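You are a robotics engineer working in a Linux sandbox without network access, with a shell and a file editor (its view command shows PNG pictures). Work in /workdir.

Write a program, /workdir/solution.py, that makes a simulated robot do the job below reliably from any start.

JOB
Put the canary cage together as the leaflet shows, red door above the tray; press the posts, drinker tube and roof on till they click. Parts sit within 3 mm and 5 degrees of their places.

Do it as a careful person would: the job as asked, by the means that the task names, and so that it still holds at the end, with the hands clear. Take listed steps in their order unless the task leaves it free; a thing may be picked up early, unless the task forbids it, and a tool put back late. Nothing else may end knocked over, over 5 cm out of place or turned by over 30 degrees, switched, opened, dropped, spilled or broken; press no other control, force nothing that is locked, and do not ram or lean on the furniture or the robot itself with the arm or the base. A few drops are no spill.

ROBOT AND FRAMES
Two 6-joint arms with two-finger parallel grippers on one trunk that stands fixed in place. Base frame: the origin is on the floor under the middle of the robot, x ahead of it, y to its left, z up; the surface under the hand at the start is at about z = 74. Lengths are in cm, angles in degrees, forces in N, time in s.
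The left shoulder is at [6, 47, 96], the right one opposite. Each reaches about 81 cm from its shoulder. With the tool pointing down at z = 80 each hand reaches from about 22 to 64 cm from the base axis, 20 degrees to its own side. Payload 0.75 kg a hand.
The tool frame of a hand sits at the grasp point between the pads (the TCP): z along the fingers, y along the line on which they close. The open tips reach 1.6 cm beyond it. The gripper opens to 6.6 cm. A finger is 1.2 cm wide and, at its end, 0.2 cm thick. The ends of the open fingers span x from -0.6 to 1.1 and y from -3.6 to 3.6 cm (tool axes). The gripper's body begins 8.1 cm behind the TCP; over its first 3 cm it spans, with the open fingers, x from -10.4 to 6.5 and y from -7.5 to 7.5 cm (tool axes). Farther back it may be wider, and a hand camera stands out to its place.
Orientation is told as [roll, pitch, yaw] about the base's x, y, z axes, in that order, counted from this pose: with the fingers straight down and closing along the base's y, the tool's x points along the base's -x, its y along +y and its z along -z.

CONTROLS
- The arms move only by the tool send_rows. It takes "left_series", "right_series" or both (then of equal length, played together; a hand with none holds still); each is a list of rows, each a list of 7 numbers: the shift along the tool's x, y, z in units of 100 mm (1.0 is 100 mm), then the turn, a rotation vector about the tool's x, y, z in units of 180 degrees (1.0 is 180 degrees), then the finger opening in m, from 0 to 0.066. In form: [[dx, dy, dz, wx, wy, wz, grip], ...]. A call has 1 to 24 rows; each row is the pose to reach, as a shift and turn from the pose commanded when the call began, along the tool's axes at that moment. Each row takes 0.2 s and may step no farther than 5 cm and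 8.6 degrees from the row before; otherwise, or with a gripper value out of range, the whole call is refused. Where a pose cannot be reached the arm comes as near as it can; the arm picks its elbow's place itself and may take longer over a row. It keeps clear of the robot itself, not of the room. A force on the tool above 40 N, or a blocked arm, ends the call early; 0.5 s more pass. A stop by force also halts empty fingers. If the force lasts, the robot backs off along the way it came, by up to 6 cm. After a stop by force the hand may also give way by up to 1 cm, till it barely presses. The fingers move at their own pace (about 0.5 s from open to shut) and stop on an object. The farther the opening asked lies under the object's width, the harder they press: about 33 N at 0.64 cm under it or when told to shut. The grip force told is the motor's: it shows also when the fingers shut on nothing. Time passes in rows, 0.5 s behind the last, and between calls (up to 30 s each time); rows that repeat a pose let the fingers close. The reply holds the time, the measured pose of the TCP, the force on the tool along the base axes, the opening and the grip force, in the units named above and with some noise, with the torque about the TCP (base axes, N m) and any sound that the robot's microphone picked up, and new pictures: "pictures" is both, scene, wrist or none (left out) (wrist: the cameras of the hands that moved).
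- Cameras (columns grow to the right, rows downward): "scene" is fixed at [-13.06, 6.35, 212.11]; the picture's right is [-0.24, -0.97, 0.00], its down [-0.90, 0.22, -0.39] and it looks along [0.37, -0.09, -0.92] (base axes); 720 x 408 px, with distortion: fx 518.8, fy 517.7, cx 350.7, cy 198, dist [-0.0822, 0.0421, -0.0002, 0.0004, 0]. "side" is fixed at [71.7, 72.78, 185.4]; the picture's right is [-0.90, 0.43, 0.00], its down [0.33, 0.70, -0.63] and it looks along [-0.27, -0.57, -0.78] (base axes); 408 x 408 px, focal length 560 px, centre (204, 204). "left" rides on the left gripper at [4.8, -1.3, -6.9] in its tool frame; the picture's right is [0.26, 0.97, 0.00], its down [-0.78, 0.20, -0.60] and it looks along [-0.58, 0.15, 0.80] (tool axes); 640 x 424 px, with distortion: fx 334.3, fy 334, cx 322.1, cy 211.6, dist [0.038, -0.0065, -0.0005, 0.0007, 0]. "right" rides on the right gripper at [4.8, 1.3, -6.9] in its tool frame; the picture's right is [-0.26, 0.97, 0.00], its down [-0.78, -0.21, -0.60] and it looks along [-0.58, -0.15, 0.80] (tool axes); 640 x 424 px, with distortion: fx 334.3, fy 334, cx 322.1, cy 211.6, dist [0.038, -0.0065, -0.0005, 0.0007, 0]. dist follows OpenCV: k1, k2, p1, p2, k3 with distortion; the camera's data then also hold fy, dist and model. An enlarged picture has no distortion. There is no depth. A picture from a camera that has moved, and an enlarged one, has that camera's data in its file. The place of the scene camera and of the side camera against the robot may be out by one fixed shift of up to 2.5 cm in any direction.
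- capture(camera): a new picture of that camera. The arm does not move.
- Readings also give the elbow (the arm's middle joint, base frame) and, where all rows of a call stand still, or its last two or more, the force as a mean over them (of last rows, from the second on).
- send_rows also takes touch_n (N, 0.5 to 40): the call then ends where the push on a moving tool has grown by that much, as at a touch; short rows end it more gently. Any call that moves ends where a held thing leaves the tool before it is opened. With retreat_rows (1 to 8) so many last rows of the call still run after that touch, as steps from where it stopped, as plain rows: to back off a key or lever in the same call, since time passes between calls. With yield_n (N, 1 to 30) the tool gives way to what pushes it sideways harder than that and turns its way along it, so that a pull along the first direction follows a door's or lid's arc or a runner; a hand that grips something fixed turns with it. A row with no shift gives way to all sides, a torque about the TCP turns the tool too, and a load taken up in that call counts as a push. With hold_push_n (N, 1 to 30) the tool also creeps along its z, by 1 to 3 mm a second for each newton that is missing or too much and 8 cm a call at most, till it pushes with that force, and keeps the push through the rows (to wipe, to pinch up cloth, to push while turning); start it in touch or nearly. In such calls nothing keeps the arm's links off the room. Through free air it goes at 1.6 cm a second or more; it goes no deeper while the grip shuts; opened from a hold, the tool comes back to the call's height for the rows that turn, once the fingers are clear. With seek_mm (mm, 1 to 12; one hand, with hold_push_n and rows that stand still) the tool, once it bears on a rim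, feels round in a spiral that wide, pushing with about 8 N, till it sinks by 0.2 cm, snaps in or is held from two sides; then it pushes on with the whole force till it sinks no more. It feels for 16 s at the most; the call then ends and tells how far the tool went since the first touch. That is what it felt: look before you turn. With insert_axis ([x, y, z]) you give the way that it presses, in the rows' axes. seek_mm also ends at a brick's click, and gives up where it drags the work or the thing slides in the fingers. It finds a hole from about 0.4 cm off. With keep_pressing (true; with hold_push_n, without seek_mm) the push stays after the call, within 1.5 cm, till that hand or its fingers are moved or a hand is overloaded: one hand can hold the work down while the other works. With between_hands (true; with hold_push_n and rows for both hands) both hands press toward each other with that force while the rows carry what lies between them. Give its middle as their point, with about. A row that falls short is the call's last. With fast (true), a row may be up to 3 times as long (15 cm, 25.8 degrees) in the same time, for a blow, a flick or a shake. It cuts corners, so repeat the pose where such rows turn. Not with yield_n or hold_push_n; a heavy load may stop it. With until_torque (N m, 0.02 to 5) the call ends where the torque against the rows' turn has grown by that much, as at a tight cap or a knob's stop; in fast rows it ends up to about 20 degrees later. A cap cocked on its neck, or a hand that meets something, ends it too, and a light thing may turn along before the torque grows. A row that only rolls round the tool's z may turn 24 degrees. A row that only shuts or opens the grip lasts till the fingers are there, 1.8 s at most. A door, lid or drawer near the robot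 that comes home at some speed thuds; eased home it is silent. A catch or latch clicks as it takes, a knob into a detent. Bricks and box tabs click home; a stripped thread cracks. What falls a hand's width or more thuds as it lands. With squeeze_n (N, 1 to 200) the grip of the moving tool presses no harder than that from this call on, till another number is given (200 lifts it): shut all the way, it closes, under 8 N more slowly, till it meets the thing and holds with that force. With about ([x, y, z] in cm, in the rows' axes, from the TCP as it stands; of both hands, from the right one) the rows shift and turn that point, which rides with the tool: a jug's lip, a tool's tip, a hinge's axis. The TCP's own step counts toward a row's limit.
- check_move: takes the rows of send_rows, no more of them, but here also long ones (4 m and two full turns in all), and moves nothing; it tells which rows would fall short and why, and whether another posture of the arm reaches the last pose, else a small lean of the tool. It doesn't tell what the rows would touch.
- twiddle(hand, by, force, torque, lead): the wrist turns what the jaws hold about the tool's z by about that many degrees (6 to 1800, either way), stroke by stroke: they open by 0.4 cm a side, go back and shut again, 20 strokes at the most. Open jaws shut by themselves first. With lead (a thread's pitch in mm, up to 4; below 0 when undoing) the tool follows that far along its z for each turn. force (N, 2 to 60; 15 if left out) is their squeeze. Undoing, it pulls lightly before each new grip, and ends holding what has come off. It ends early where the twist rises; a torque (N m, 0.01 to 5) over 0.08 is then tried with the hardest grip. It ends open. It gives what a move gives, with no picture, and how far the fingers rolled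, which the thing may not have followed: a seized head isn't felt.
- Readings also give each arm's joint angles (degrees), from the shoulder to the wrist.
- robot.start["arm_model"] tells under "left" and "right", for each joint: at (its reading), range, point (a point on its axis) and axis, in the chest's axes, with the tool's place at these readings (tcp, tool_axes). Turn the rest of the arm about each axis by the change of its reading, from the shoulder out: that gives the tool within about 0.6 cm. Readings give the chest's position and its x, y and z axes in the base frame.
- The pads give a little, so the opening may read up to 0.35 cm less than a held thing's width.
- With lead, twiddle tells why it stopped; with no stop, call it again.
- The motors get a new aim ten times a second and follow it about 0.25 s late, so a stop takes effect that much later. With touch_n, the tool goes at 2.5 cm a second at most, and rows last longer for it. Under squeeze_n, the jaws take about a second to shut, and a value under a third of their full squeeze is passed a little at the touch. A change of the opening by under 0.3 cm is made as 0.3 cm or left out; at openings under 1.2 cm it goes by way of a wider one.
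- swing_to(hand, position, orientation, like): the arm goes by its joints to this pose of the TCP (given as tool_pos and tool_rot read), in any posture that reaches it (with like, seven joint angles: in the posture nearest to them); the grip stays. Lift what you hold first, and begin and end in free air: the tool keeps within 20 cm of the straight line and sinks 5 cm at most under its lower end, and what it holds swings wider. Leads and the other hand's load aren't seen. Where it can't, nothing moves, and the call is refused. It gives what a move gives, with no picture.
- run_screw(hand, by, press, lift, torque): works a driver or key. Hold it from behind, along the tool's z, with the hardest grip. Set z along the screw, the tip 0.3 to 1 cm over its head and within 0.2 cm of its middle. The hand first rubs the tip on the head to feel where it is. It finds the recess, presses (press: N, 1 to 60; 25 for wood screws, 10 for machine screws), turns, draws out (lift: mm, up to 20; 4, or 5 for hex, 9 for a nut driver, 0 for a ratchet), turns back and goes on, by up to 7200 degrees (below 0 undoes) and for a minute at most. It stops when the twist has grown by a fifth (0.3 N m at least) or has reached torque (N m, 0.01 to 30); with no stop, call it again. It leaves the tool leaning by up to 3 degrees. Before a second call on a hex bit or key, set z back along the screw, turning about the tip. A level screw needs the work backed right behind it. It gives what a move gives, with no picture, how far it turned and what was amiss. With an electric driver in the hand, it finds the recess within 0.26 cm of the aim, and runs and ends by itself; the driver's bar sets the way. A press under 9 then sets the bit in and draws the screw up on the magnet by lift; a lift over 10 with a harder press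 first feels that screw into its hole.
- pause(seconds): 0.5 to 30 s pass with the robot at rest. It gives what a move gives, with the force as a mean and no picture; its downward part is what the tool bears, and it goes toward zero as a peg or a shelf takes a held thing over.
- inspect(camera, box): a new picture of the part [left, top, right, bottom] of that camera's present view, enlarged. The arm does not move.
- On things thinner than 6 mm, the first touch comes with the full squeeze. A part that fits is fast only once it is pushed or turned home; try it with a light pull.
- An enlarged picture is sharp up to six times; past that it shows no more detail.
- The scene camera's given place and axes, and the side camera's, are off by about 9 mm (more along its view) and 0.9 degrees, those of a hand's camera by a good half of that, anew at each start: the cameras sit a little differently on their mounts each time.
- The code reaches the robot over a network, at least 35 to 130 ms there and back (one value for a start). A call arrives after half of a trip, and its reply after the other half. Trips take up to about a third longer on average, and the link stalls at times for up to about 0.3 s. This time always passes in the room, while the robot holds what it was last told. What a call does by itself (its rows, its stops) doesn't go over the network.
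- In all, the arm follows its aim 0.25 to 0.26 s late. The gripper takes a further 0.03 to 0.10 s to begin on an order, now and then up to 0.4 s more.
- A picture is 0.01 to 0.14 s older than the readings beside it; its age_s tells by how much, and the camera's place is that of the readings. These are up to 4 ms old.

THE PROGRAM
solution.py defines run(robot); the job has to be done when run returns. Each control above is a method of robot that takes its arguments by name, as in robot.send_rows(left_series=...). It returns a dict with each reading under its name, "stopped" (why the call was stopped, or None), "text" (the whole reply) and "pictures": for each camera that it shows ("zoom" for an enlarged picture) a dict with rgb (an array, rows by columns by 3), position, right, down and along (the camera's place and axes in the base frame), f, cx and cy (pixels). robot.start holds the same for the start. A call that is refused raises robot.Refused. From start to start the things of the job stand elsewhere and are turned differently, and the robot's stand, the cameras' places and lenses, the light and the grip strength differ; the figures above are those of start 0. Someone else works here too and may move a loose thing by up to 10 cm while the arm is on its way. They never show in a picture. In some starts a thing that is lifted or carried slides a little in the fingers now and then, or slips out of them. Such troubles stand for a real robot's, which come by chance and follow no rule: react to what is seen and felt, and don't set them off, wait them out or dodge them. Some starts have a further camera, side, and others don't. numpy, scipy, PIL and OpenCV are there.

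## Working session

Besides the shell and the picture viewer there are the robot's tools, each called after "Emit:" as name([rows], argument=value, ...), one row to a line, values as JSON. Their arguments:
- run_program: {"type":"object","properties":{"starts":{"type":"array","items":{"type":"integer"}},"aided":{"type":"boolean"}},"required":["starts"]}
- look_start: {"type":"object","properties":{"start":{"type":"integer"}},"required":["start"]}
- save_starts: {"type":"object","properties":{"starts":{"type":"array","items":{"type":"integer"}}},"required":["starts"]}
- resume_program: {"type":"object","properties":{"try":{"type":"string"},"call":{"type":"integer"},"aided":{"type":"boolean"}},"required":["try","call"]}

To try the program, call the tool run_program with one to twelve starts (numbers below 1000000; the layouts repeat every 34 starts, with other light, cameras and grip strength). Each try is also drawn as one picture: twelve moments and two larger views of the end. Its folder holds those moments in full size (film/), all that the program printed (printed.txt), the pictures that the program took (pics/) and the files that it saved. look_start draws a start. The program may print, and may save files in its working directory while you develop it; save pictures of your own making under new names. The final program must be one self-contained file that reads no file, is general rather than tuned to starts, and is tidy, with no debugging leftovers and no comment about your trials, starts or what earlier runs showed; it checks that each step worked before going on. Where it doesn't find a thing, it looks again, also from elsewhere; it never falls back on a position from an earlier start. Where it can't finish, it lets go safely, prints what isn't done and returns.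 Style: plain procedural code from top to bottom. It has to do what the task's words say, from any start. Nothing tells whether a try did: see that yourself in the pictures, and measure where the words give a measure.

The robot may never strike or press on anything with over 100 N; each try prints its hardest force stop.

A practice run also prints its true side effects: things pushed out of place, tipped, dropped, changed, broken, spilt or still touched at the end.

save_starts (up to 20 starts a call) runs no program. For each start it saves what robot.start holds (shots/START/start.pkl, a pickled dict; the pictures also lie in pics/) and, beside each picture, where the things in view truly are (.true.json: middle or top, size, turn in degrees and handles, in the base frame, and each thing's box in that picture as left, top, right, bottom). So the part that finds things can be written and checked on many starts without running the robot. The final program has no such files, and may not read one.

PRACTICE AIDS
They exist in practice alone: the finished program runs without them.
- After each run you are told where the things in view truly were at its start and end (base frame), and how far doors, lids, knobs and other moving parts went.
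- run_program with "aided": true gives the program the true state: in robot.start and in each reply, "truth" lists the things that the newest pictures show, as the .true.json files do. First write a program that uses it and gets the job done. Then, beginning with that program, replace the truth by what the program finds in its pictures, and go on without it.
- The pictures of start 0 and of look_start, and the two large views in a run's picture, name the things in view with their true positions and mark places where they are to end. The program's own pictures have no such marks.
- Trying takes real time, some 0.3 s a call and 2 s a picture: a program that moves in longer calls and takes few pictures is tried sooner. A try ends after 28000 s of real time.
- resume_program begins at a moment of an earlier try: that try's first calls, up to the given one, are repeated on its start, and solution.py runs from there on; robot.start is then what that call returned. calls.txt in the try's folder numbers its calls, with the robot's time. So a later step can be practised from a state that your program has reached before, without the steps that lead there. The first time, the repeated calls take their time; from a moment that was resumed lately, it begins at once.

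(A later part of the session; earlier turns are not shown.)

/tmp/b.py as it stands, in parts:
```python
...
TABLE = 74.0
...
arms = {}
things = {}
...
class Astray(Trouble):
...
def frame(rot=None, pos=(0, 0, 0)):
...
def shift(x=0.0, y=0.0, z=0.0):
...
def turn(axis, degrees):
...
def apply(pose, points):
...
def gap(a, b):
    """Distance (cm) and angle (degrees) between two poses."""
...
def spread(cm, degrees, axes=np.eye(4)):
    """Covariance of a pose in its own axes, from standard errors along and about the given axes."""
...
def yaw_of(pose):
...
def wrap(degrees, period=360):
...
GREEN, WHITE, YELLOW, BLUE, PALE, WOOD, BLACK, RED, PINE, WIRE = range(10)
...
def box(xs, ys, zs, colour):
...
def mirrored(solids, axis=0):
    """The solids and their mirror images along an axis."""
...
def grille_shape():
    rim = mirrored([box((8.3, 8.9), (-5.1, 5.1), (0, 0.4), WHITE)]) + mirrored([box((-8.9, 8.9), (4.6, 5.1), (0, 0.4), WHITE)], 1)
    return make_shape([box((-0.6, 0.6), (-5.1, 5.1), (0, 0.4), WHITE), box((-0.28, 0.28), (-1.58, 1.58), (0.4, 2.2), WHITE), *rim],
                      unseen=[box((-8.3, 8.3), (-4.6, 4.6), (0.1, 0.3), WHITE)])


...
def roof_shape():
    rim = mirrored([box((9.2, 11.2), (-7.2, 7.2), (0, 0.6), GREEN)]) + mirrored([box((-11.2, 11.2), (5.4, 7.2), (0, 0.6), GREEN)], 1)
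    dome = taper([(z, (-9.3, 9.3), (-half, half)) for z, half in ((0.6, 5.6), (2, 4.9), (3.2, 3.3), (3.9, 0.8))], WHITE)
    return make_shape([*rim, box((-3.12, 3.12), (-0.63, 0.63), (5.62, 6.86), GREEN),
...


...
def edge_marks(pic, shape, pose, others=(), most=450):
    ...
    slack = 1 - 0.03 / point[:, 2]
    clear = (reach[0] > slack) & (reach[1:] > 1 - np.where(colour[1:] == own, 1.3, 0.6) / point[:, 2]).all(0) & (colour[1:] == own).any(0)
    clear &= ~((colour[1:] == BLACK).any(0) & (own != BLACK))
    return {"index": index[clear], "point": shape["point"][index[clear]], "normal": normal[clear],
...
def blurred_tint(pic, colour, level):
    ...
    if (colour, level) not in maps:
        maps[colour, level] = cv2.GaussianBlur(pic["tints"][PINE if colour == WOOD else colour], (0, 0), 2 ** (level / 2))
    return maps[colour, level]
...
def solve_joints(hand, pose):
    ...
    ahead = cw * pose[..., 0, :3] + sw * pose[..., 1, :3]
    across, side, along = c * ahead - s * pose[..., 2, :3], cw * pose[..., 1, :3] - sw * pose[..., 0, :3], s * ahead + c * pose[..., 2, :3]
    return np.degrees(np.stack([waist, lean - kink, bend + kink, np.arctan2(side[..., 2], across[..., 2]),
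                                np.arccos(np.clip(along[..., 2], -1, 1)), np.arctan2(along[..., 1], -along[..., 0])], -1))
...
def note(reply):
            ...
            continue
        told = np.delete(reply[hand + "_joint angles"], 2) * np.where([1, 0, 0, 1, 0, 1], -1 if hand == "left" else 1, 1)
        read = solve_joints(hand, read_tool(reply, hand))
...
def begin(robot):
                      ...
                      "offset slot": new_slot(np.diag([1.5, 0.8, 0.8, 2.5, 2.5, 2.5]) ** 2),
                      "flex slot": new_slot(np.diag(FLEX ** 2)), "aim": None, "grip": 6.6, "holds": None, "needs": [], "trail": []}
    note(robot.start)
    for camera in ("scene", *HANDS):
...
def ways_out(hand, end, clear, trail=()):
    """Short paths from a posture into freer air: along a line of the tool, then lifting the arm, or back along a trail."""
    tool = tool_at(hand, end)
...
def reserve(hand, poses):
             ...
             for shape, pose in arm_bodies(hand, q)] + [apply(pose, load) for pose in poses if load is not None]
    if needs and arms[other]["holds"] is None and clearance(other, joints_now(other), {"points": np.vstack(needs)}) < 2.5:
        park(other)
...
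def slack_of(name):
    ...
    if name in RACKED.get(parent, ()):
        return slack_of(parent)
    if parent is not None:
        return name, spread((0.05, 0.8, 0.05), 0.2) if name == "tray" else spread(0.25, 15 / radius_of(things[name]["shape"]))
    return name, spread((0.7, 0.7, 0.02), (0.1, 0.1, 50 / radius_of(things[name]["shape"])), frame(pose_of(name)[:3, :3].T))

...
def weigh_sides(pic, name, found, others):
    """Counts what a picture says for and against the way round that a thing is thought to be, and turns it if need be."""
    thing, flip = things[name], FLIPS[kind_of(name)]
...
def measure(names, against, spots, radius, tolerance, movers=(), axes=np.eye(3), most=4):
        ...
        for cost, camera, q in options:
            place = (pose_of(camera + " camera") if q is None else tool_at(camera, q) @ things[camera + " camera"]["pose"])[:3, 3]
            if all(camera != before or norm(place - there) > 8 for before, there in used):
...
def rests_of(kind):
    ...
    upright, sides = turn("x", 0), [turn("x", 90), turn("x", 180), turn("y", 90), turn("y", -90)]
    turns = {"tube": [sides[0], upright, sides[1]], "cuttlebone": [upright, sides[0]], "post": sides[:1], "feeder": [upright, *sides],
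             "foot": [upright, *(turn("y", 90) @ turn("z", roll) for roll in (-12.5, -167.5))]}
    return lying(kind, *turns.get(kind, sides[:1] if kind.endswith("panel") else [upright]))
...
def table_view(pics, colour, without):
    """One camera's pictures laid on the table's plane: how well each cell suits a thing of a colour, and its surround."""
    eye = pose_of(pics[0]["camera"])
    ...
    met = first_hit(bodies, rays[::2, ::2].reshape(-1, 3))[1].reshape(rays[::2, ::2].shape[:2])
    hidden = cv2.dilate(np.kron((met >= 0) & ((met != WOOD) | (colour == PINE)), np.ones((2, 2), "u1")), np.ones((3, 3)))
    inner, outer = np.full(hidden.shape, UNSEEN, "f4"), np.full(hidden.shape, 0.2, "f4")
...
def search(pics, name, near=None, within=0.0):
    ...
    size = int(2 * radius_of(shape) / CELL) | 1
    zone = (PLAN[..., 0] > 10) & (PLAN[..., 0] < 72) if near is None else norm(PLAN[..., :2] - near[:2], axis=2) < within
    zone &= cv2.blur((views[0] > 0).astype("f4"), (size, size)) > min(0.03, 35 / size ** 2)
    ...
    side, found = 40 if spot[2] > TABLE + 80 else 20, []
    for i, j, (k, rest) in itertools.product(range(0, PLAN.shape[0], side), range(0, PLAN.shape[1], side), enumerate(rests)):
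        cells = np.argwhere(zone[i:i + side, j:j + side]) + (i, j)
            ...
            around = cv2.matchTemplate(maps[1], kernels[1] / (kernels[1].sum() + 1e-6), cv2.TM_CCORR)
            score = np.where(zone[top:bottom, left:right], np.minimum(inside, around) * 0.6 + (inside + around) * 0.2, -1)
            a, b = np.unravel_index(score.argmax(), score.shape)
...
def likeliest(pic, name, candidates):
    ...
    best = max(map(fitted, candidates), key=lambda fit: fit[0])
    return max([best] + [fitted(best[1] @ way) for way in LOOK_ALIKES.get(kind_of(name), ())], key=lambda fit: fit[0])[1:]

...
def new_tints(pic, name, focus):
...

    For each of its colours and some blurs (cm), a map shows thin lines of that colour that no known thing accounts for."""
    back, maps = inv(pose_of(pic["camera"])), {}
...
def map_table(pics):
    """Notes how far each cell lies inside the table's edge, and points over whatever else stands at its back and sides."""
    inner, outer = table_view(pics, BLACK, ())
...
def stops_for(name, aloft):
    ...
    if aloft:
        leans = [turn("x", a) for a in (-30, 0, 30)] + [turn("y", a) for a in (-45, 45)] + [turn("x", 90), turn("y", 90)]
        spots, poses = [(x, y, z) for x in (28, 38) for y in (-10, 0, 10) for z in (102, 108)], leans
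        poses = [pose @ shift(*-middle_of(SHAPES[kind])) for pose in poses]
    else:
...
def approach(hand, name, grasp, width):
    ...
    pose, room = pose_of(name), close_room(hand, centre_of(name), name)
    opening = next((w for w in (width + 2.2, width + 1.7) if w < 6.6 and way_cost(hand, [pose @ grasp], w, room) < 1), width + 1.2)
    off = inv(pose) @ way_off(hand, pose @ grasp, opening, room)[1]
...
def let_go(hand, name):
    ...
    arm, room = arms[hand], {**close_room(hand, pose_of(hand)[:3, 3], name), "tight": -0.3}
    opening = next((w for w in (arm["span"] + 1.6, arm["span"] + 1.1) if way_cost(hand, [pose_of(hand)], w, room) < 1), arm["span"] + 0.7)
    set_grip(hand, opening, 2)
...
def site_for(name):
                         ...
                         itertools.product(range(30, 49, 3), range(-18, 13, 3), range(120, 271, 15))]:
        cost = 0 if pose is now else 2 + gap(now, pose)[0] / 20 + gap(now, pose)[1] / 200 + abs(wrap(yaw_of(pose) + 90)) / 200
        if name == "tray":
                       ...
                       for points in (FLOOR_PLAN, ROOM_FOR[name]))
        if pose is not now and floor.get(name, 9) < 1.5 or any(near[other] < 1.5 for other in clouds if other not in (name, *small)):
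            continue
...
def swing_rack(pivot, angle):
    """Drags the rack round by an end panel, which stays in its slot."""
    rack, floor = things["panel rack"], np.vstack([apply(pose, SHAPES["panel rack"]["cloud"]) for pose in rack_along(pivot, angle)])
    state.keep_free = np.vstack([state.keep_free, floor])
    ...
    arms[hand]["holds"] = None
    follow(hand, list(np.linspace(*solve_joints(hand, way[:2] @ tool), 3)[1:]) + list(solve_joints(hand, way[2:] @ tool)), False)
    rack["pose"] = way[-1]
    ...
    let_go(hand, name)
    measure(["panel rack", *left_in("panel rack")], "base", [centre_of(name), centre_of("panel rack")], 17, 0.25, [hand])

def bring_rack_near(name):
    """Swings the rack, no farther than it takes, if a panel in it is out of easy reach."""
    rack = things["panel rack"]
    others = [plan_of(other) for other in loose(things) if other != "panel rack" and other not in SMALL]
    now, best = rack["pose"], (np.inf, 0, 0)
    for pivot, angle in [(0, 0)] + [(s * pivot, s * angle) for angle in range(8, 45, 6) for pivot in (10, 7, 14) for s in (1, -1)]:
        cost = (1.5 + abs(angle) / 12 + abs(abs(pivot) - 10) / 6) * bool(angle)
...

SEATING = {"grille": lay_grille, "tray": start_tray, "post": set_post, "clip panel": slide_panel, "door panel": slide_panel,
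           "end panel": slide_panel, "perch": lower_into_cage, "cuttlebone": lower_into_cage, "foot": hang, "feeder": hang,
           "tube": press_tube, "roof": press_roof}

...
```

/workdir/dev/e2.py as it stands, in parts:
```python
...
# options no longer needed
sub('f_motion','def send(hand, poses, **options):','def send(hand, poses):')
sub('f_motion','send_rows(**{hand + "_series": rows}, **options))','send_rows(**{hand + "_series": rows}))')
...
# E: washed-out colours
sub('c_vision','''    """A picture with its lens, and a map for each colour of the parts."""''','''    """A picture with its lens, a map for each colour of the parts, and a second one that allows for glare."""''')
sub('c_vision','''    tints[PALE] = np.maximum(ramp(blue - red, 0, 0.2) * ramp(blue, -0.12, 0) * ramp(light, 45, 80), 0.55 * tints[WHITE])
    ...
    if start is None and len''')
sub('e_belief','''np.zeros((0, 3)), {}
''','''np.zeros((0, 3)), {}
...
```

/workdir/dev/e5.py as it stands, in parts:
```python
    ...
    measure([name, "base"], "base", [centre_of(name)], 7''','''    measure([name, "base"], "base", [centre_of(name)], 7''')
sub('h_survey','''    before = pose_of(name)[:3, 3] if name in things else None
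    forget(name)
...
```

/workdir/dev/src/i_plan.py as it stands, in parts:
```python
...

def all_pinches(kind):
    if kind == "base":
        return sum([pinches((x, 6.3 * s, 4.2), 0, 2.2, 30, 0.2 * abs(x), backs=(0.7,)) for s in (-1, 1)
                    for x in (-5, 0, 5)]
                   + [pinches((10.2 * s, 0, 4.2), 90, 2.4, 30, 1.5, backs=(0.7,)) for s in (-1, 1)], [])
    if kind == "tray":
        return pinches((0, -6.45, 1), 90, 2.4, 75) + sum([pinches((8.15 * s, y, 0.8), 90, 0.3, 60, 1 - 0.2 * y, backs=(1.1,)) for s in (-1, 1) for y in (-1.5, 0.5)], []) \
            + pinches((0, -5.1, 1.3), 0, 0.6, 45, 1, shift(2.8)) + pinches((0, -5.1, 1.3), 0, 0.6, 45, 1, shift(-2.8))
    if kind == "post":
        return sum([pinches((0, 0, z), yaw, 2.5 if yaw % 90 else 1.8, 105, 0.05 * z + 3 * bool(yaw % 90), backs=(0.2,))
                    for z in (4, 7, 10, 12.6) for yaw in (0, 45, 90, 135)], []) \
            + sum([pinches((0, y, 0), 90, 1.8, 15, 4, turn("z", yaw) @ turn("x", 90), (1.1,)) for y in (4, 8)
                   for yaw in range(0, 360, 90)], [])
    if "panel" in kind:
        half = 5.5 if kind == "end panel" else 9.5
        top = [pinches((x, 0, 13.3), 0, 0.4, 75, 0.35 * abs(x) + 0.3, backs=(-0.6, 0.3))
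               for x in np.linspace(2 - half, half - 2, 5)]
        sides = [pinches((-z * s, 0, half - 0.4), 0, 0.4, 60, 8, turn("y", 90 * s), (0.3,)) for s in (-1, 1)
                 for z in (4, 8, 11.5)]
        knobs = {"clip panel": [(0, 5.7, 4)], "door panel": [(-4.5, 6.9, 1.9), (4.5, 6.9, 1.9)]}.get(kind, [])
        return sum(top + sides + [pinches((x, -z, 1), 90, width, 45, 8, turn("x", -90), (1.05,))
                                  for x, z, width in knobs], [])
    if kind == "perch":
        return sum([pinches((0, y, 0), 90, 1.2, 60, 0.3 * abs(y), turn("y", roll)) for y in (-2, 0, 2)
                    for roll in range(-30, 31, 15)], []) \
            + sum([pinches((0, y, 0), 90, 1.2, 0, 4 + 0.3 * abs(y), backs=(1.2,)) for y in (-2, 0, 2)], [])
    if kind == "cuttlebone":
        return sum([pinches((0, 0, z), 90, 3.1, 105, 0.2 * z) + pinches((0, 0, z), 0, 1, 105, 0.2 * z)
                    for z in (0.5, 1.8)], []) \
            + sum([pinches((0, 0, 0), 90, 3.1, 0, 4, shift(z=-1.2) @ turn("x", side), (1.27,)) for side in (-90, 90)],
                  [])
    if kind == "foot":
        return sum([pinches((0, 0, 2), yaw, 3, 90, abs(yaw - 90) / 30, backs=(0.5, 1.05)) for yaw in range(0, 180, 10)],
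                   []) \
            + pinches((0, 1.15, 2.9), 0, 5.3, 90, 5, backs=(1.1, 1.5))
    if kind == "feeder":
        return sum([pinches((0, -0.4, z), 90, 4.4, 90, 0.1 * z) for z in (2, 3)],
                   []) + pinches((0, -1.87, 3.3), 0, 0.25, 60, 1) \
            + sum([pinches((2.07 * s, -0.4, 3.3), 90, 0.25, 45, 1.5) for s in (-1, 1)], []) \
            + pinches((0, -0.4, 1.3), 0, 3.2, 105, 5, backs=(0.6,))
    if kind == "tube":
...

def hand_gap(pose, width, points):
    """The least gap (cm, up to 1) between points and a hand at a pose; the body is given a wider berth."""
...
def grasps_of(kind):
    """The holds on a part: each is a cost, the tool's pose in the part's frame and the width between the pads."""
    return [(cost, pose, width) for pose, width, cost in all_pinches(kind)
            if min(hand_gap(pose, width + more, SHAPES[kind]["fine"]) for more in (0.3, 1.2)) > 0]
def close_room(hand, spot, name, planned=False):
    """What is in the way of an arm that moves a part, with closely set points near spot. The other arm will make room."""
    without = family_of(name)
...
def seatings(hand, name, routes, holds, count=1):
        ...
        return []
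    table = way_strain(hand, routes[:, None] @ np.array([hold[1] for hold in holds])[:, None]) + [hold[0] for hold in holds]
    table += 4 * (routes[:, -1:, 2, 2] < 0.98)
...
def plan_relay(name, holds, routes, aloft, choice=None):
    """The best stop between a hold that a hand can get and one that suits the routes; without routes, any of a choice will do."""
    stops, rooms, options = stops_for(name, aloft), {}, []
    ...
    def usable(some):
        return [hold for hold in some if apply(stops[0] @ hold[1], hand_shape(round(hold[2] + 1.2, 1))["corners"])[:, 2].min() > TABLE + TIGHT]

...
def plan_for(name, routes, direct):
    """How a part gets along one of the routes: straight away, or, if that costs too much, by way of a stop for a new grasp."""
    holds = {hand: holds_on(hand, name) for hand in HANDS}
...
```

```bash
cd /workdir/dev; cat > tidy.py <<'EOF'
import re
def rep(f,a,b):
    p=f'src/{f}.py';s=open(p).read()
    pat=r'\s+'.join(map(re.escape,a.split()))
    m=re.findall(pat,s)
    assert len(m)==1,(f,a,len(m))
    open(p,'w').write(re.sub(pat,lambda _:b,s))
rep('b_shapes','''rim = mirrored([box((8.3, 8.9), (-5.1, 5.1), (0, 0.4), WHITE)]) + mirrored([box((-8.9, 8.9), (4.6, 5.1), (0, 0.4), WHITE)], 1)''',
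'''rim = mirrored([box((8.3, 8.9), (-5.1, 5.1), (0, 0.4), WHITE)])
    rim += mirrored([box((-8.9, 8.9), (4.6, 5.1), (0, 0.4), WHITE)], 1)''')
rep('b_shapes','''rim = mirrored([box((9.2, 11.2), (-7.2, 7.2), (0, 0.6), GREEN)]) + mirrored([box((-11.2, 11.2), (5.4, 7.2), (0, 0.6), GREEN)], 1)''',
'''rim = mirrored([box((9.2, 11.2), (-7.2, 7.2), (0, 0.6), GREEN)])
    rim += mirrored([box((-11.2, 11.2), (5.4, 7.2), (0, 0.6), GREEN)], 1)''')
rep('c_vision','''clear = (reach[0] > slack) & (reach[1:] > 1 - np.where(colour[1:] == own, 1.3, 0.6) / point[:, 2]).all(0) & (colour[1:] == own).any(0)''',
'''clear = (reach[0] > slack) & (reach[1:] > 1 - np.where(colour[1:] == own, 1.3, 0.6) / point[:, 2]).all(0)
    clear &= (colour[1:] == own).any(0)''')
rep('c_vision','''maps[colour, level] = cv2.GaussianBlur(pic["tints"][PINE if colour == WOOD else colour], (0, 0), 2 ** (level / 2))''',
'''tint = pic["tints"][PINE if colour == WOOD else colour]
        maps[colour, level] = cv2.GaussianBlur(tint, (0, 0), 2 ** (level / 2))''')
rep('d_arm','''across, side, along = c * ahead - s * pose[..., 2, :3], cw * pose[..., 1, :3] - sw * pose[..., 0, :3], s * ahead + c * pose[..., 2, :3]
return np.degrees(np.stack([waist, lean - kink, bend + kink, np.arctan2(side[..., 2], across[..., 2]), np.arccos(np.clip(along[..., 2], -1, 1)), np.arctan2(along[..., 1], -along[..., 0])], -1))''',
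'''side = cw * pose[..., 1, :3] - sw * pose[..., 0, :3]
    across, along = c * ahead - s * pose[..., 2, :3], s * ahead + c * pose[..., 2, :3]
    wrist = [np.arctan2(side[..., 2], across[..., 2]), np.arccos(np.clip(along[..., 2], -1, 1)),
             np.arctan2(along[..., 1], -along[..., 0])]
    return np.degrees(np.stack([waist, lean - kink, bend + kink, *wrist], -1))''')
rep('e_belief','''told = np.delete(reply[hand + "_joint angles"], 2) * np.where([1, 0, 0, 1, 0, 1], -1 if hand == "left" else 1, 1)''',
'''signs = np.where([1, 0, 0, 1, 0, 1], -1 if hand == "left" else 1, 1)
        told = np.delete(reply[hand + "_joint angles"], 2) * signs''')
rep('e_belief','''"flex slot": new_slot(np.diag(FLEX ** 2)), "aim": None, "grip": 6.6, "holds": None, "needs": [], "trail": []}''',
'''"flex slot": new_slot(np.diag(FLEX ** 2)),
                      "aim": None, "grip": 6.6, "holds": None, "needs": [], "trail": []}''')
rep('f_motion','''if needs and arms[other]["holds"] is None and clearance(other, joints_now(other), {"points": np.vstack(needs)}) < 2.5:''',
'''if needs and other in free_hands() and clearance(other, joints_now(other), {"points": np.vstack(needs)}) < 2.5:''')
rep('f_motion','Short paths from a posture into freer air: along a line of the tool, then lifting the arm, or back along a trail.','Short paths from a posture into freer air: along a line, then lifting the arm, or back along a trail.')
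rep('g_look','''return name, spread((0.05, 0.8, 0.05), 0.2) if name == "tray" else spread(0.25, 15 / radius_of(things[name]["shape"]))
return name, spread((0.7, 0.7, 0.02), (0.1, 0.1, 50 / radius_of(things[name]["shape"])), frame(pose_of(name)[:3, :3].T))''',
'''return name, spread((0.05, 0.8, 0.05), 0.2) if name == "tray" else spread(0.25, 15 / radius)
    return name, spread((0.7, 0.7, 0.02), (0.1, 0.1, 50 / radius), frame(pose_of(name)[:3, :3].T))''')
rep('g_look','''return slack_of(parent) if parent is not None:''','''return slack_of(parent)
    radius = radius_of(things[name]["shape"])
    if parent is not None:''')
rep('g_look','Counts what a picture says for and against the way round that a thing is thought to be, and turns it if need be.','Counts what a picture says for and against the way round that a thing is held to be, and turns it if need be.')
rep('g_look','''clear = next(((cost, q) for cost, _, q in options[:6] if clearance(hand, q, room, load=load_of(hand)) > 3), None) found += [clear] if clear else []''',
'''clear = ((cost, q) for cost, _, q in options[:6] if clearance(hand, q, room, load=load_of(hand)) > 3)
            found += itertools.islice(clear, 1)''')
rep('g_look','''place = (pose_of(camera + " camera") if q is None else tool_at(camera, q) @ things[camera + " camera"]["pose"])[:3, 3]''',
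'''eye = pose_of(camera + " camera") if q is None else tool_at(camera, q) @ things[camera + " camera"]["pose"]
            place = eye[:3, 3]''')
rep('h_survey',"One camera's pictures laid on the table's plane: how well each cell suits a thing of a colour, and its surround.","One camera's pictures laid on the table: how well each cell suits a thing of a colour, and its surround.")
rep('h_survey','''zone = (PLAN[..., 0] > 10) & (PLAN[..., 0] < 72) if near is None else norm(PLAN[..., :2] - near[:2], axis=2) < within''',
'''if near is None:
        zone = (PLAN[..., 0] > 10) & (PLAN[..., 0] < 72)
    else:
        zone = norm(PLAN[..., :2] - near[:2], axis=2) < within''')
rep('h_survey','For each of its colours and some blurs (cm), a map shows thin lines of that colour that no known thing accounts for.','For each of its colours and some blurs (cm), a map shows the thin lines that no known thing accounts for.')
rep('h_survey',"Notes how far each cell lies inside the table's edge, and points over whatever else stands at its back and sides.","Notes how far each cell lies inside the table's edge, and what else stands at its back and sides.")
rep('h_survey','''turns = {"tube": [sides[0], upright, sides[1]], "cuttlebone": [upright, sides[0]], "post": sides[:1], "feeder": [upright, *sides],''',
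'''turns = {"tube": [sides[0], upright, sides[1]], "cuttlebone": [upright, sides[0]],
             "post": sides[:1], "feeder": [upright, *sides],''')
rep('h_survey','''hidden = cv2.dilate(np.kron((met >= 0) & ((met != WOOD) | (colour == PINE)), np.ones((2, 2), "u1")), np.ones((3, 3)))''',
'''hidden = np.kron((met >= 0) & ((met != WOOD) | (colour == PINE)), np.ones((2, 2), "u1"))
    hidden = cv2.dilate(hidden, np.ones((3, 3)))''')
rep('h_survey','''for i, j, (k, rest) in itertools.product(range(0, PLAN.shape[0], side), range(0, PLAN.shape[1], side), enumerate(rests)):''',
'''tiles = itertools.product(range(0, PLAN.shape[0], side), range(0, PLAN.shape[1], side))
    for (i, j), (k, rest) in itertools.product(tiles, enumerate(rests)):''')
rep('h_survey','''score = np.where(zone[top:bottom, left:right], np.minimum(inside, around) * 0.6 + (inside + around) * 0.2, -1)''',
'''score = np.minimum(inside, around) * 0.6 + (inside + around) * 0.2
            score = np.where(zone[top:bottom, left:right], score, -1)''')
rep('h_survey','''return max([best] + [fitted(best[1] @ way) for way in LOOK_ALIKES.get(kind_of(name), ())], key=lambda fit: fit[0])[1:]''',
'''alikes = [fitted(best[1] @ way) for way in LOOK_ALIKES.get(kind_of(name), ())]
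    return max([best, *alikes], key=lambda fit: fit[0])[1:]''')
s=open('src/i_plan.py').read()
a=s.index('def all_pinches');b=s.index('def hand_gap')
s=s[:a]+'''def all_pinches(kind):
    """The grasps worth trying on a part, in groups."""
    if kind == "base":
        yield from (pinches((x, 6.3 * s, 4.2), 0, 2.2, 30, 0.2 * abs(x), backs=(0.7,))
                    for s in (-1, 1) for x in (-5, 0, 5))
        yield from (pinches((10.2 * s, 0, 4.2), 90, 2.4, 30, 1.5, backs=(0.7,)) for s in (-1, 1))
    elif kind == "tray":
        yield pinches((0, -6.45, 1), 90, 2.4, 75)
        yield from (pinches((8.15 * s, y, 0.8), 90, 0.3, 60, 1 - 0.2 * y, backs=(1.1,))
                    for s in (-1, 1) for y in (-1.5, 0.5))
        yield from (pinches((0, -5.1, 1.3), 0, 0.6, 45, 1, shift(x)) for x in (2.8, -2.8))
    elif kind == "post":
        yield from (pinches((0, 0, z), yaw, 2.5 if yaw % 90 else 1.8, 105, 0.05 * z + 3 * bool(yaw % 90), backs=(0.2,))
                    for z in (4, 7, 10, 12.6) for yaw in (0, 45, 90, 135))
        yield from (pinches((0, y, 0), 90, 1.8, 15, 4, turn("z", yaw) @ turn("x", 90), (1.1,))
                    for y in (4, 8) for yaw in range(0, 360, 90))
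    elif "panel" in kind:
        half = 5.5 if kind == "end panel" else 9.5
        knobs = {"clip panel": [(0, 5.7, 4)], "door panel": [(-4.5, 6.9, 1.9), (4.5, 6.9, 1.9)]}.get(kind, [])
        yield from (pinches((x, 0, 13.3), 0, 0.4, 75, 0.35 * abs(x) + 0.3, backs=(-0.6, 0.3))
                    for x in np.linspace(2 - half, half - 2, 5))
        yield from (pinches((-z * s, 0, half - 0.4), 0, 0.4, 60, 8, turn("y", 90 * s), (0.3,))
                    for s in (-1, 1) for z in (4, 8, 11.5))
        yield from (pinches((x, -z, 1), 90, width, 45, 8, turn("x", -90), (1.05,)) for x, z, width in knobs)
    elif kind == "perch":
        yield from (pinches((0, y, 0), 90, 1.2, 60, 0.3 * abs(y), turn("y", roll))
                    for y in (-2, 0, 2) for roll in range(-30, 31, 15))
        yield from (pinches((0, y, 0), 90, 1.2, 0, 4 + 0.3 * abs(y), backs=(1.2,)) for y in (-2, 0, 2))
    elif kind == "cuttlebone":
        yield from (pinches((0, 0, z), yaw, width, 105, 0.2 * z)
                    for z in (0.5, 1.8) for yaw, width in ((90, 3.1), (0, 1)))
        yield from (pinches((0, 0, 0), 90, 3.1, 0, 4, shift(z=-1.2) @ turn("x", side), (1.27,)) for side in (-90, 90))
    elif kind == "foot":
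        yield from (pinches((0, 0, 2), yaw, 3, 90, abs(yaw - 90) / 30, backs=(0.5, 1.05)) for yaw in range(0, 180, 10))
        yield pinches((0, 1.15, 2.9), 0, 5.3, 90, 5, backs=(1.1, 1.5))
    elif kind == "feeder":
        yield from (pinches((0, -0.4, z), 90, 4.4, 90, 0.1 * z) for z in (2, 3))
        yield pinches((0, -1.87, 3.3), 0, 0.25, 60, 1)
        yield from (pinches((2.07 * s, -0.4, 3.3), 90, 0.25, 45, 1.5) for s in (-1, 1))
        yield pinches((0, -0.4, 1.3), 0, 3.2, 105, 5, backs=(0.6,))
    elif kind == "tube":
        yield from (pinches((0, 0, 3.6), yaw, 2.78, 120, backs=(0.5, 1.0)) for yaw in range(0, 180, 15))
    elif kind == "grille":
        yield pinches((0, 0, 1.4), 90, 0.56, 75)
    else:
        yield pinches((0, 0, 6.25), 0, 1.26, 75)


'''+s[b:]
open('src/i_plan.py','w').write(s)
rep('i_plan','return [(cost, pose, width) for pose, width, cost in all_pinches(kind)','return [(cost, pose, width) for group in all_pinches(kind) for pose, width, cost in group')
rep('i_plan','What is in the way of an arm that moves a part, with closely set points near spot. The other arm will make room.','What is in the way of an arm that moves a part, with closely set points near spot. The other arm makes room.')
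rep('i_plan','''"known": {}, "load": SHAPES[kind_of(name)]["corners"], "tight"''','''"known": {}, "load": SHAPES[kind_of(name)]["corners"], "tight"''')
rep('i_plan','''table = way_strain(hand, routes[:, None] @ np.array([hold[1] for hold in holds])[:, None]) + [hold[0] for hold in holds]''',
'''grasps = np.array([hold[1] for hold in holds])
    table = way_strain(hand, routes[:, None] @ grasps[:, None]) + [hold[0] for hold in holds]''')
rep('i_plan','The best stop between a hold that a hand can get and one that suits the routes; without routes, any of a choice will do.','The best stop between a hold that a hand can get and one that suits the routes, or else any of a choice.')
rep('i_plan','''return [hold for hold in some if apply(stops[0] @ hold[1], hand_shape(round(hold[2] + 1.2, 1))["corners"])[:, 2].min() > TABLE + TIGHT]''',
'''hands = [apply(stops[0] @ pose, hand_shape(round(width + 1.2, 1))["corners"]) for _, pose, width in some]
        return [hold for hold, corners in zip(some, hands) if corners[:, 2].min() > TABLE + TIGHT]''')
rep('i_plan','How a part gets along one of the routes: straight away, or, if that costs too much, by way of a stop for a new grasp.','How a part gets along one of the routes: at once, or, if that costs too much, after a stop for a new grasp.')
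rep('i_plan','''leans = [turn("x", a) for a in (-30, 0, 30)] + [turn("y", a) for a in (-45, 45)] + [turn("x", 90), turn("y", 90)]
spots, poses = [(x, y, z) for x in (28, 38) for y in (-10, 0, 10) for z in (102, 108)], leans
poses = [pose @ shift(*-middle_of(SHAPES[kind])) for pose in poses]''',
'''spots = [(x, y, z) for x in (28, 38) for y in (-10, 0, 10) for z in (102, 108)]
        leans = ("x", -30), ("x", 0), ("x", 30), ("y", -45), ("y", 45), ("x", 90), ("y", 90)
        poses = [turn(*lean) @ shift(*-middle_of(SHAPES[kind])) for lean in leans]''')
rep('j_hands','''opening = next((w for w in (width + 2.2, width + 1.7) if w < 6.6 and way_cost(hand, [pose @ grasp], w, room) < 1), width + 1.2)''',
'''roomy = (w for w in (width + 2.2, width + 1.7) if w < 6.6 and way_cost(hand, [pose @ grasp], w, room) < 1)
    opening = next(roomy, width + 1.2)''')
rep('j_hands','''opening = next((w for w in (arm["span"] + 1.6, arm["span"] + 1.1) if way_cost(hand, [pose_of(hand)], w, room) < 1), arm["span"] + 0.7)''',
'''roomy = (w for w in (arm["span"] + 1.6, arm["span"] + 1.1) if way_cost(hand, [pose_of(hand)], w, room) < 1)
    opening = next(roomy, arm["span"] + 0.7)''')
rep('k_sites','''cost = 0 if pose is now else 2 + gap(now, pose)[0] / 20 + gap(now, pose)[1] / 200 + abs(wrap(yaw_of(pose) + 90)) / 200''',
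'''far, angle = gap(now, pose)
        cost = 0 if pose is now else 2 + far / 20 + angle / 200 + abs(wrap(yaw_of(pose) + 90)) / 200''')
rep('k_sites','''if pose is not now and floor.get(name, 9) < 1.5 or any(near[other] < 1.5 for other in clouds if other not in (name, *small)):''',
'''blocked = any(near[other] < 1.5 for other in clouds if other not in (name, *small))
        if blocked or pose is not now and floor.get(name, 9) < 1.5:''')
rep('k_sites','''rack, floor = things["panel rack"], np.vstack([apply(pose, SHAPES["panel rack"]["cloud"]) for pose in rack_along(pivot, angle)])''',
'''rack = things["panel rack"]
    floor = np.vstack([apply(pose, SHAPES["panel rack"]["cloud"]) for pose in rack_along(pivot, angle)])''')
rep('k_sites','''follow(hand, list(np.linspace(*solve_joints(hand, way[:2] @ tool), 3)[1:]) + list(solve_joints(hand, way[2:] @ tool)), False)''',
'''path = solve_joints(hand, way @ tool)
    follow(hand, [(path[0] + path[1]) / 2, *path[1:]], False)''')
rep('k_sites','''measure(["panel rack", *left_in("panel rack")], "base", [centre_of(name), centre_of("panel rack")], 17, 0.25, [hand])''',
'''spots = [centre_of(name), centre_of("panel rack")]
    measure(["panel rack", *left_in("panel rack")], "base", spots, 17, 0.25, [hand])''')
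rep('k_sites','''for pivot, angle in [(0, 0)] + [(s * pivot, s * angle) for angle in range(8, 45, 6) for pivot in (10, 7, 14) for s in (1, -1)]:''',
'''swings = [(s * pivot, s * angle) for angle in range(8, 45, 6) for pivot in (10, 7, 14) for s in (1, -1)]
    for pivot, angle in [(0, 0), *swings]:''')
rep('l_seat','''SEATING = {"grille": lay_grille, "tray": start_tray, "post": set_post, "clip panel": slide_panel, "door panel": slide_panel, "end panel": slide_panel, "perch": lower_into_cage, "cuttlebone": lower_into_cage, "foot": hang, "feeder": hang,''',
'''SEATING = {"grille": lay_grille, "tray": start_tray, "post": set_post,
           "clip panel": slide_panel, "door panel": slide_panel, "end panel": slide_panel,
           "perch": lower_into_cage, "cuttlebone": lower_into_cage, "foot": hang, "feeder": hang,''')
EOF
python tidy.py && python build.py /tmp/c.py && awk 'length>120' /tmp/c.py; cat > /tmp/cmp.py <<'EOF'
import importlib.util,numpy as np
def ld(p,n):
    s=importlib.util.spec_from_file_location(n,p);m=importlib.util.module_from_spec(s);s.loader.exec_module(m);return m
a,b=ld('/tmp/b.py','a'),ld('/tmp/c.py','b')
for k in a.SHAPES:
    assert all(np.array_equal(a.SHAPES[k][x],b.SHAPES[k][x]) for x in('point','planes','cloud','fine')),k
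    if 'rack' not in k:
        g,h=a.grasps_of(k),b.grasps_of(k)
        assert len(g)==len(h) and all(np.allclose(x[0],y[0]) and np.allclose(x[1],y[1]) and x[2]==y[2] for x,y in zip(g,h)),k
print('same')
EOF
python /tmp/cmp.py; cat dry.py | head -60
```

```text
unused top: set()
2973 lines, longest 120
same
"kinematic dry run of the whole job with a perfect robot and no pictures"
import dv,traceback
from dv import *
class Fake:
    class Refused(Exception): pass
    def __init__(s): s.t=0;s.q={h:arms[h]['read'].copy() for h in HANDS};s.w={h:6.6 for h in HANDS};s.next=0
    def reply(s):
        r={'t':s.t,'stopped':None,'text':'heard: snap'}
        for h in HANDS:
            p=tool_at(h,s.q[h])@DOWN;sg=np.where([1,0,0,1,0,1],-1 if h=='left' else 1,1)
            r.update({h+'_tool_pos':p[:3,3],h+'_tool_rot':Rotation.from_matrix(p[:3,:3]).as_euler('xyz',degrees=True),h+'_joint angles':np.insert(s.q[h]*sg,2,0),h+'_gripper_width':s.w[h],h+'_ft_force':[0,0,0]})
        return r
    def swing_to(s,**k): return s.reply()
def follow(hand,path,free=True,press=None,hold=0,**o):
    r=state.robot;r.q[hand]=path[-1]-arms[hand]['offset'];arms[hand]['flex']*=0;r.t+=.2*len(path)+.8;r.w[hand]=arms[hand]['span'] if arms[hand]['holds'] else arms[hand]['grip'];note(r.reply());return True
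def set_grip(hand,width,rows=3,**o):
    r=state.robot;r.w[hand]=sys._getframe(1).f_locals['width'] if width==0 else width;arms[hand]['grip']=width;r.t+=1.5;note(r.reply())
def measure(names,*a,**k): return {n:[True] for n in names}
dv.find_again=None
dv.check_table=lambda:None;dv.follow=follow;dv.set_grip=set_grip;dv.measure=measure;dv.sight=lambda *a,**k:True;dv.take_picture=lambda *a,**k:None;dv.checkpoint=lambda t:None
def distance_to(name,points): return plan_of(name).query(points[:,:2])[0].min()
def truth_of(s):
    tr=[]
    for cam in('scene','side','left','right'):
        f=f'/workdir/shots/{s}/pics/000_{cam}.true.json'
        if os.path.exists(f):
            t2=json.load(open(f));t2=t2 if isinstance(t2,list) else t2['things']
            tr+=[t for t in t2 if not any(t['name']==u['name'] and norm(np.subtract(t['centre'],u['centre']))<.5 for u in tr)]
    return tr
def load(s):
    F=sorted(glob.glob(f'/workdir/runs/02[6-9]_start{s}/cp/*_s1.pkl')+glob.glob(f'/workdir/runs/0[3-9]?_start{s}/cp/*_s1.pkl'))
    if F:
        restore(F[-1]);state.robot=Fake();note(state.robot.reply())
        top=(state.table>0).astype('u1');cells=np.vstack([np.argwhere(top),*(cells_of(apply(pose_of(n),things[n]['shape']['corners'])) for n in loose(things))])
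        state.table=cv2.distanceTransform(cv2.fillConvexPoly(top,cv2.convexHull(cells[:,::-1].astype('i4')),1),cv2.DIST_L2,5)*CELL
        return
    st=pickle.load(open(f'/workdir/shots/{s}/start.pkl','rb'));begin(SimpleNamespace(start=st));pic={**prepare(st['pictures']['scene']),'camera':'scene camera'}
    seen={n:search([pic],n) for n in('roof','tube')};map_table([pic]);TB=state.table,state.clutter
    restore(glob.glob('/workdir/runs/017_start0/cp/*')[0]);tr=truth_of(s);by=lambda n:[t for t in tr if t['name']==n];cov=spread(.1,.5)
    rng=np.random.default_rng(s)
    for h in HANDS: arms[h]['offset']=rng.normal(size=6)*[1,.5,.5,2,2,2]
    def put(n,t): put_thing(n,None,shift(*t['centre'])@turn('z',t['yaw'])@shift(*-middle_of(SHAPES[kind_of(n)])),cov)
    for n,k in(('base','cage base'),('tray','dirt tray'),('grille','floor grille'),('cuttlebone','cuttlebone'),('foot','drinker foot')): put(n,by(k)[0])
    for i,t in enumerate(by('seed feeder')): put(f'feeder {i+1}',t)
    d=by('door panel')[0];put_thing('panel rack',None,shift(*d['centre'][:2],74)@turn('z',d['yaw'])@shift(0,-.7,0),cov)
    p=by('perch');put_thing('perch rack',None,shift(*np.mean([t['centre'][:2] for t in p],0),74)@turn('z',p[0]['yaw']),cov)
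    p=by('corner post');a,b=np.array(p[0]['centre']),np.array(p[1]['centre']);u=(b-a)/norm(b-a)
    put_thing('post rack',None,shift(*(a+7.5*u)[:2],74)@turn('z',np.degrees(np.arctan2(u[1],u[0]))-90),cov)
    for r in RACKED:
        for n,pl in RACKED[r].items(): put_thing(n,r,pl,cov)
    F=glob.glob(f'/workdir/runs/*_start{s}/cp/*_s1.pkl');known={}
    if F: D=pickle.load(open(F[0],'rb'));known={n:D['things'][n]['pose'] for n in('roof','tube')}
    for n,lo,hi in(('roof',(50,-45),(58,-30)),('tube',(by('floor grille')[0]['centre'][0]-4,-15),(by('floor grille')[0]['centre'][0]+4,12))):
        if n in known: put_thing(n,None,known[n],cov);continue
        best=[];cand=[P for P in seen[n] if P[0,3]<66 and abs(P[1,3])<65][:2]
        for k in range(150):
            things[n]['pose']=P=cand[k] if k<len(cand) else shift(*rng.uniform(lo,hi),74)@turn('z',rng.uniform(0,360) if n=='tube' else rng.normal(-90,8))@rests_of(n)[0]
            pts=apply(P,SHAPES[n]['cloud']);dd=min(distance_to(o,pts) for o in loose(things) if o!=n);best.append((min(dd,3.5)+9*(k<len(cand) and dd>1),-len(best),P))
            if dd>3.5 or best[-1][0]>9: break
        things[n]['pose']=max(best)[2]
```

```bash
cd /workdir/dev; sed -n '/^def slack_of/,/^def unsettle/p' src/g_look.py; (timeout 400 python dry.py 3 2>&1 | tail -3) & (timeout 400 python dry.py 21 2>&1 | tail -3); wait; python build.py
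```

```text
def slack_of(name):
    """The thing whose pose is at fault when this one isn't quite where it was thought, and how it may have moved."""
    parent = things[name]["parent"]
    if parent in HANDS:
        return name, spread((0.4, 0.08, 0.4), (1.5, 9, 1.5), inv(things[name]["pose"]))
    if name in RACKED.get(parent, ()):
        return slack_of(parent)
    radius = radius_of(things[name]["shape"])
    if parent is not None:
        return name, spread((0.05, 0.8, 0.05), 0.2) if name == "tray" else spread(0.25, 15 / radius)
    return name, spread((0.7, 0.7, 0.02), (0.1, 0.1, 50 / radius), frame(pose_of(name)[:3, :3].T))


def unsettle(name):
21 cpu 134 t 764 grips 28 []
3 cpu 144 t 761 grips 28 []
unused top: set()
2973 lines, longest 120
```

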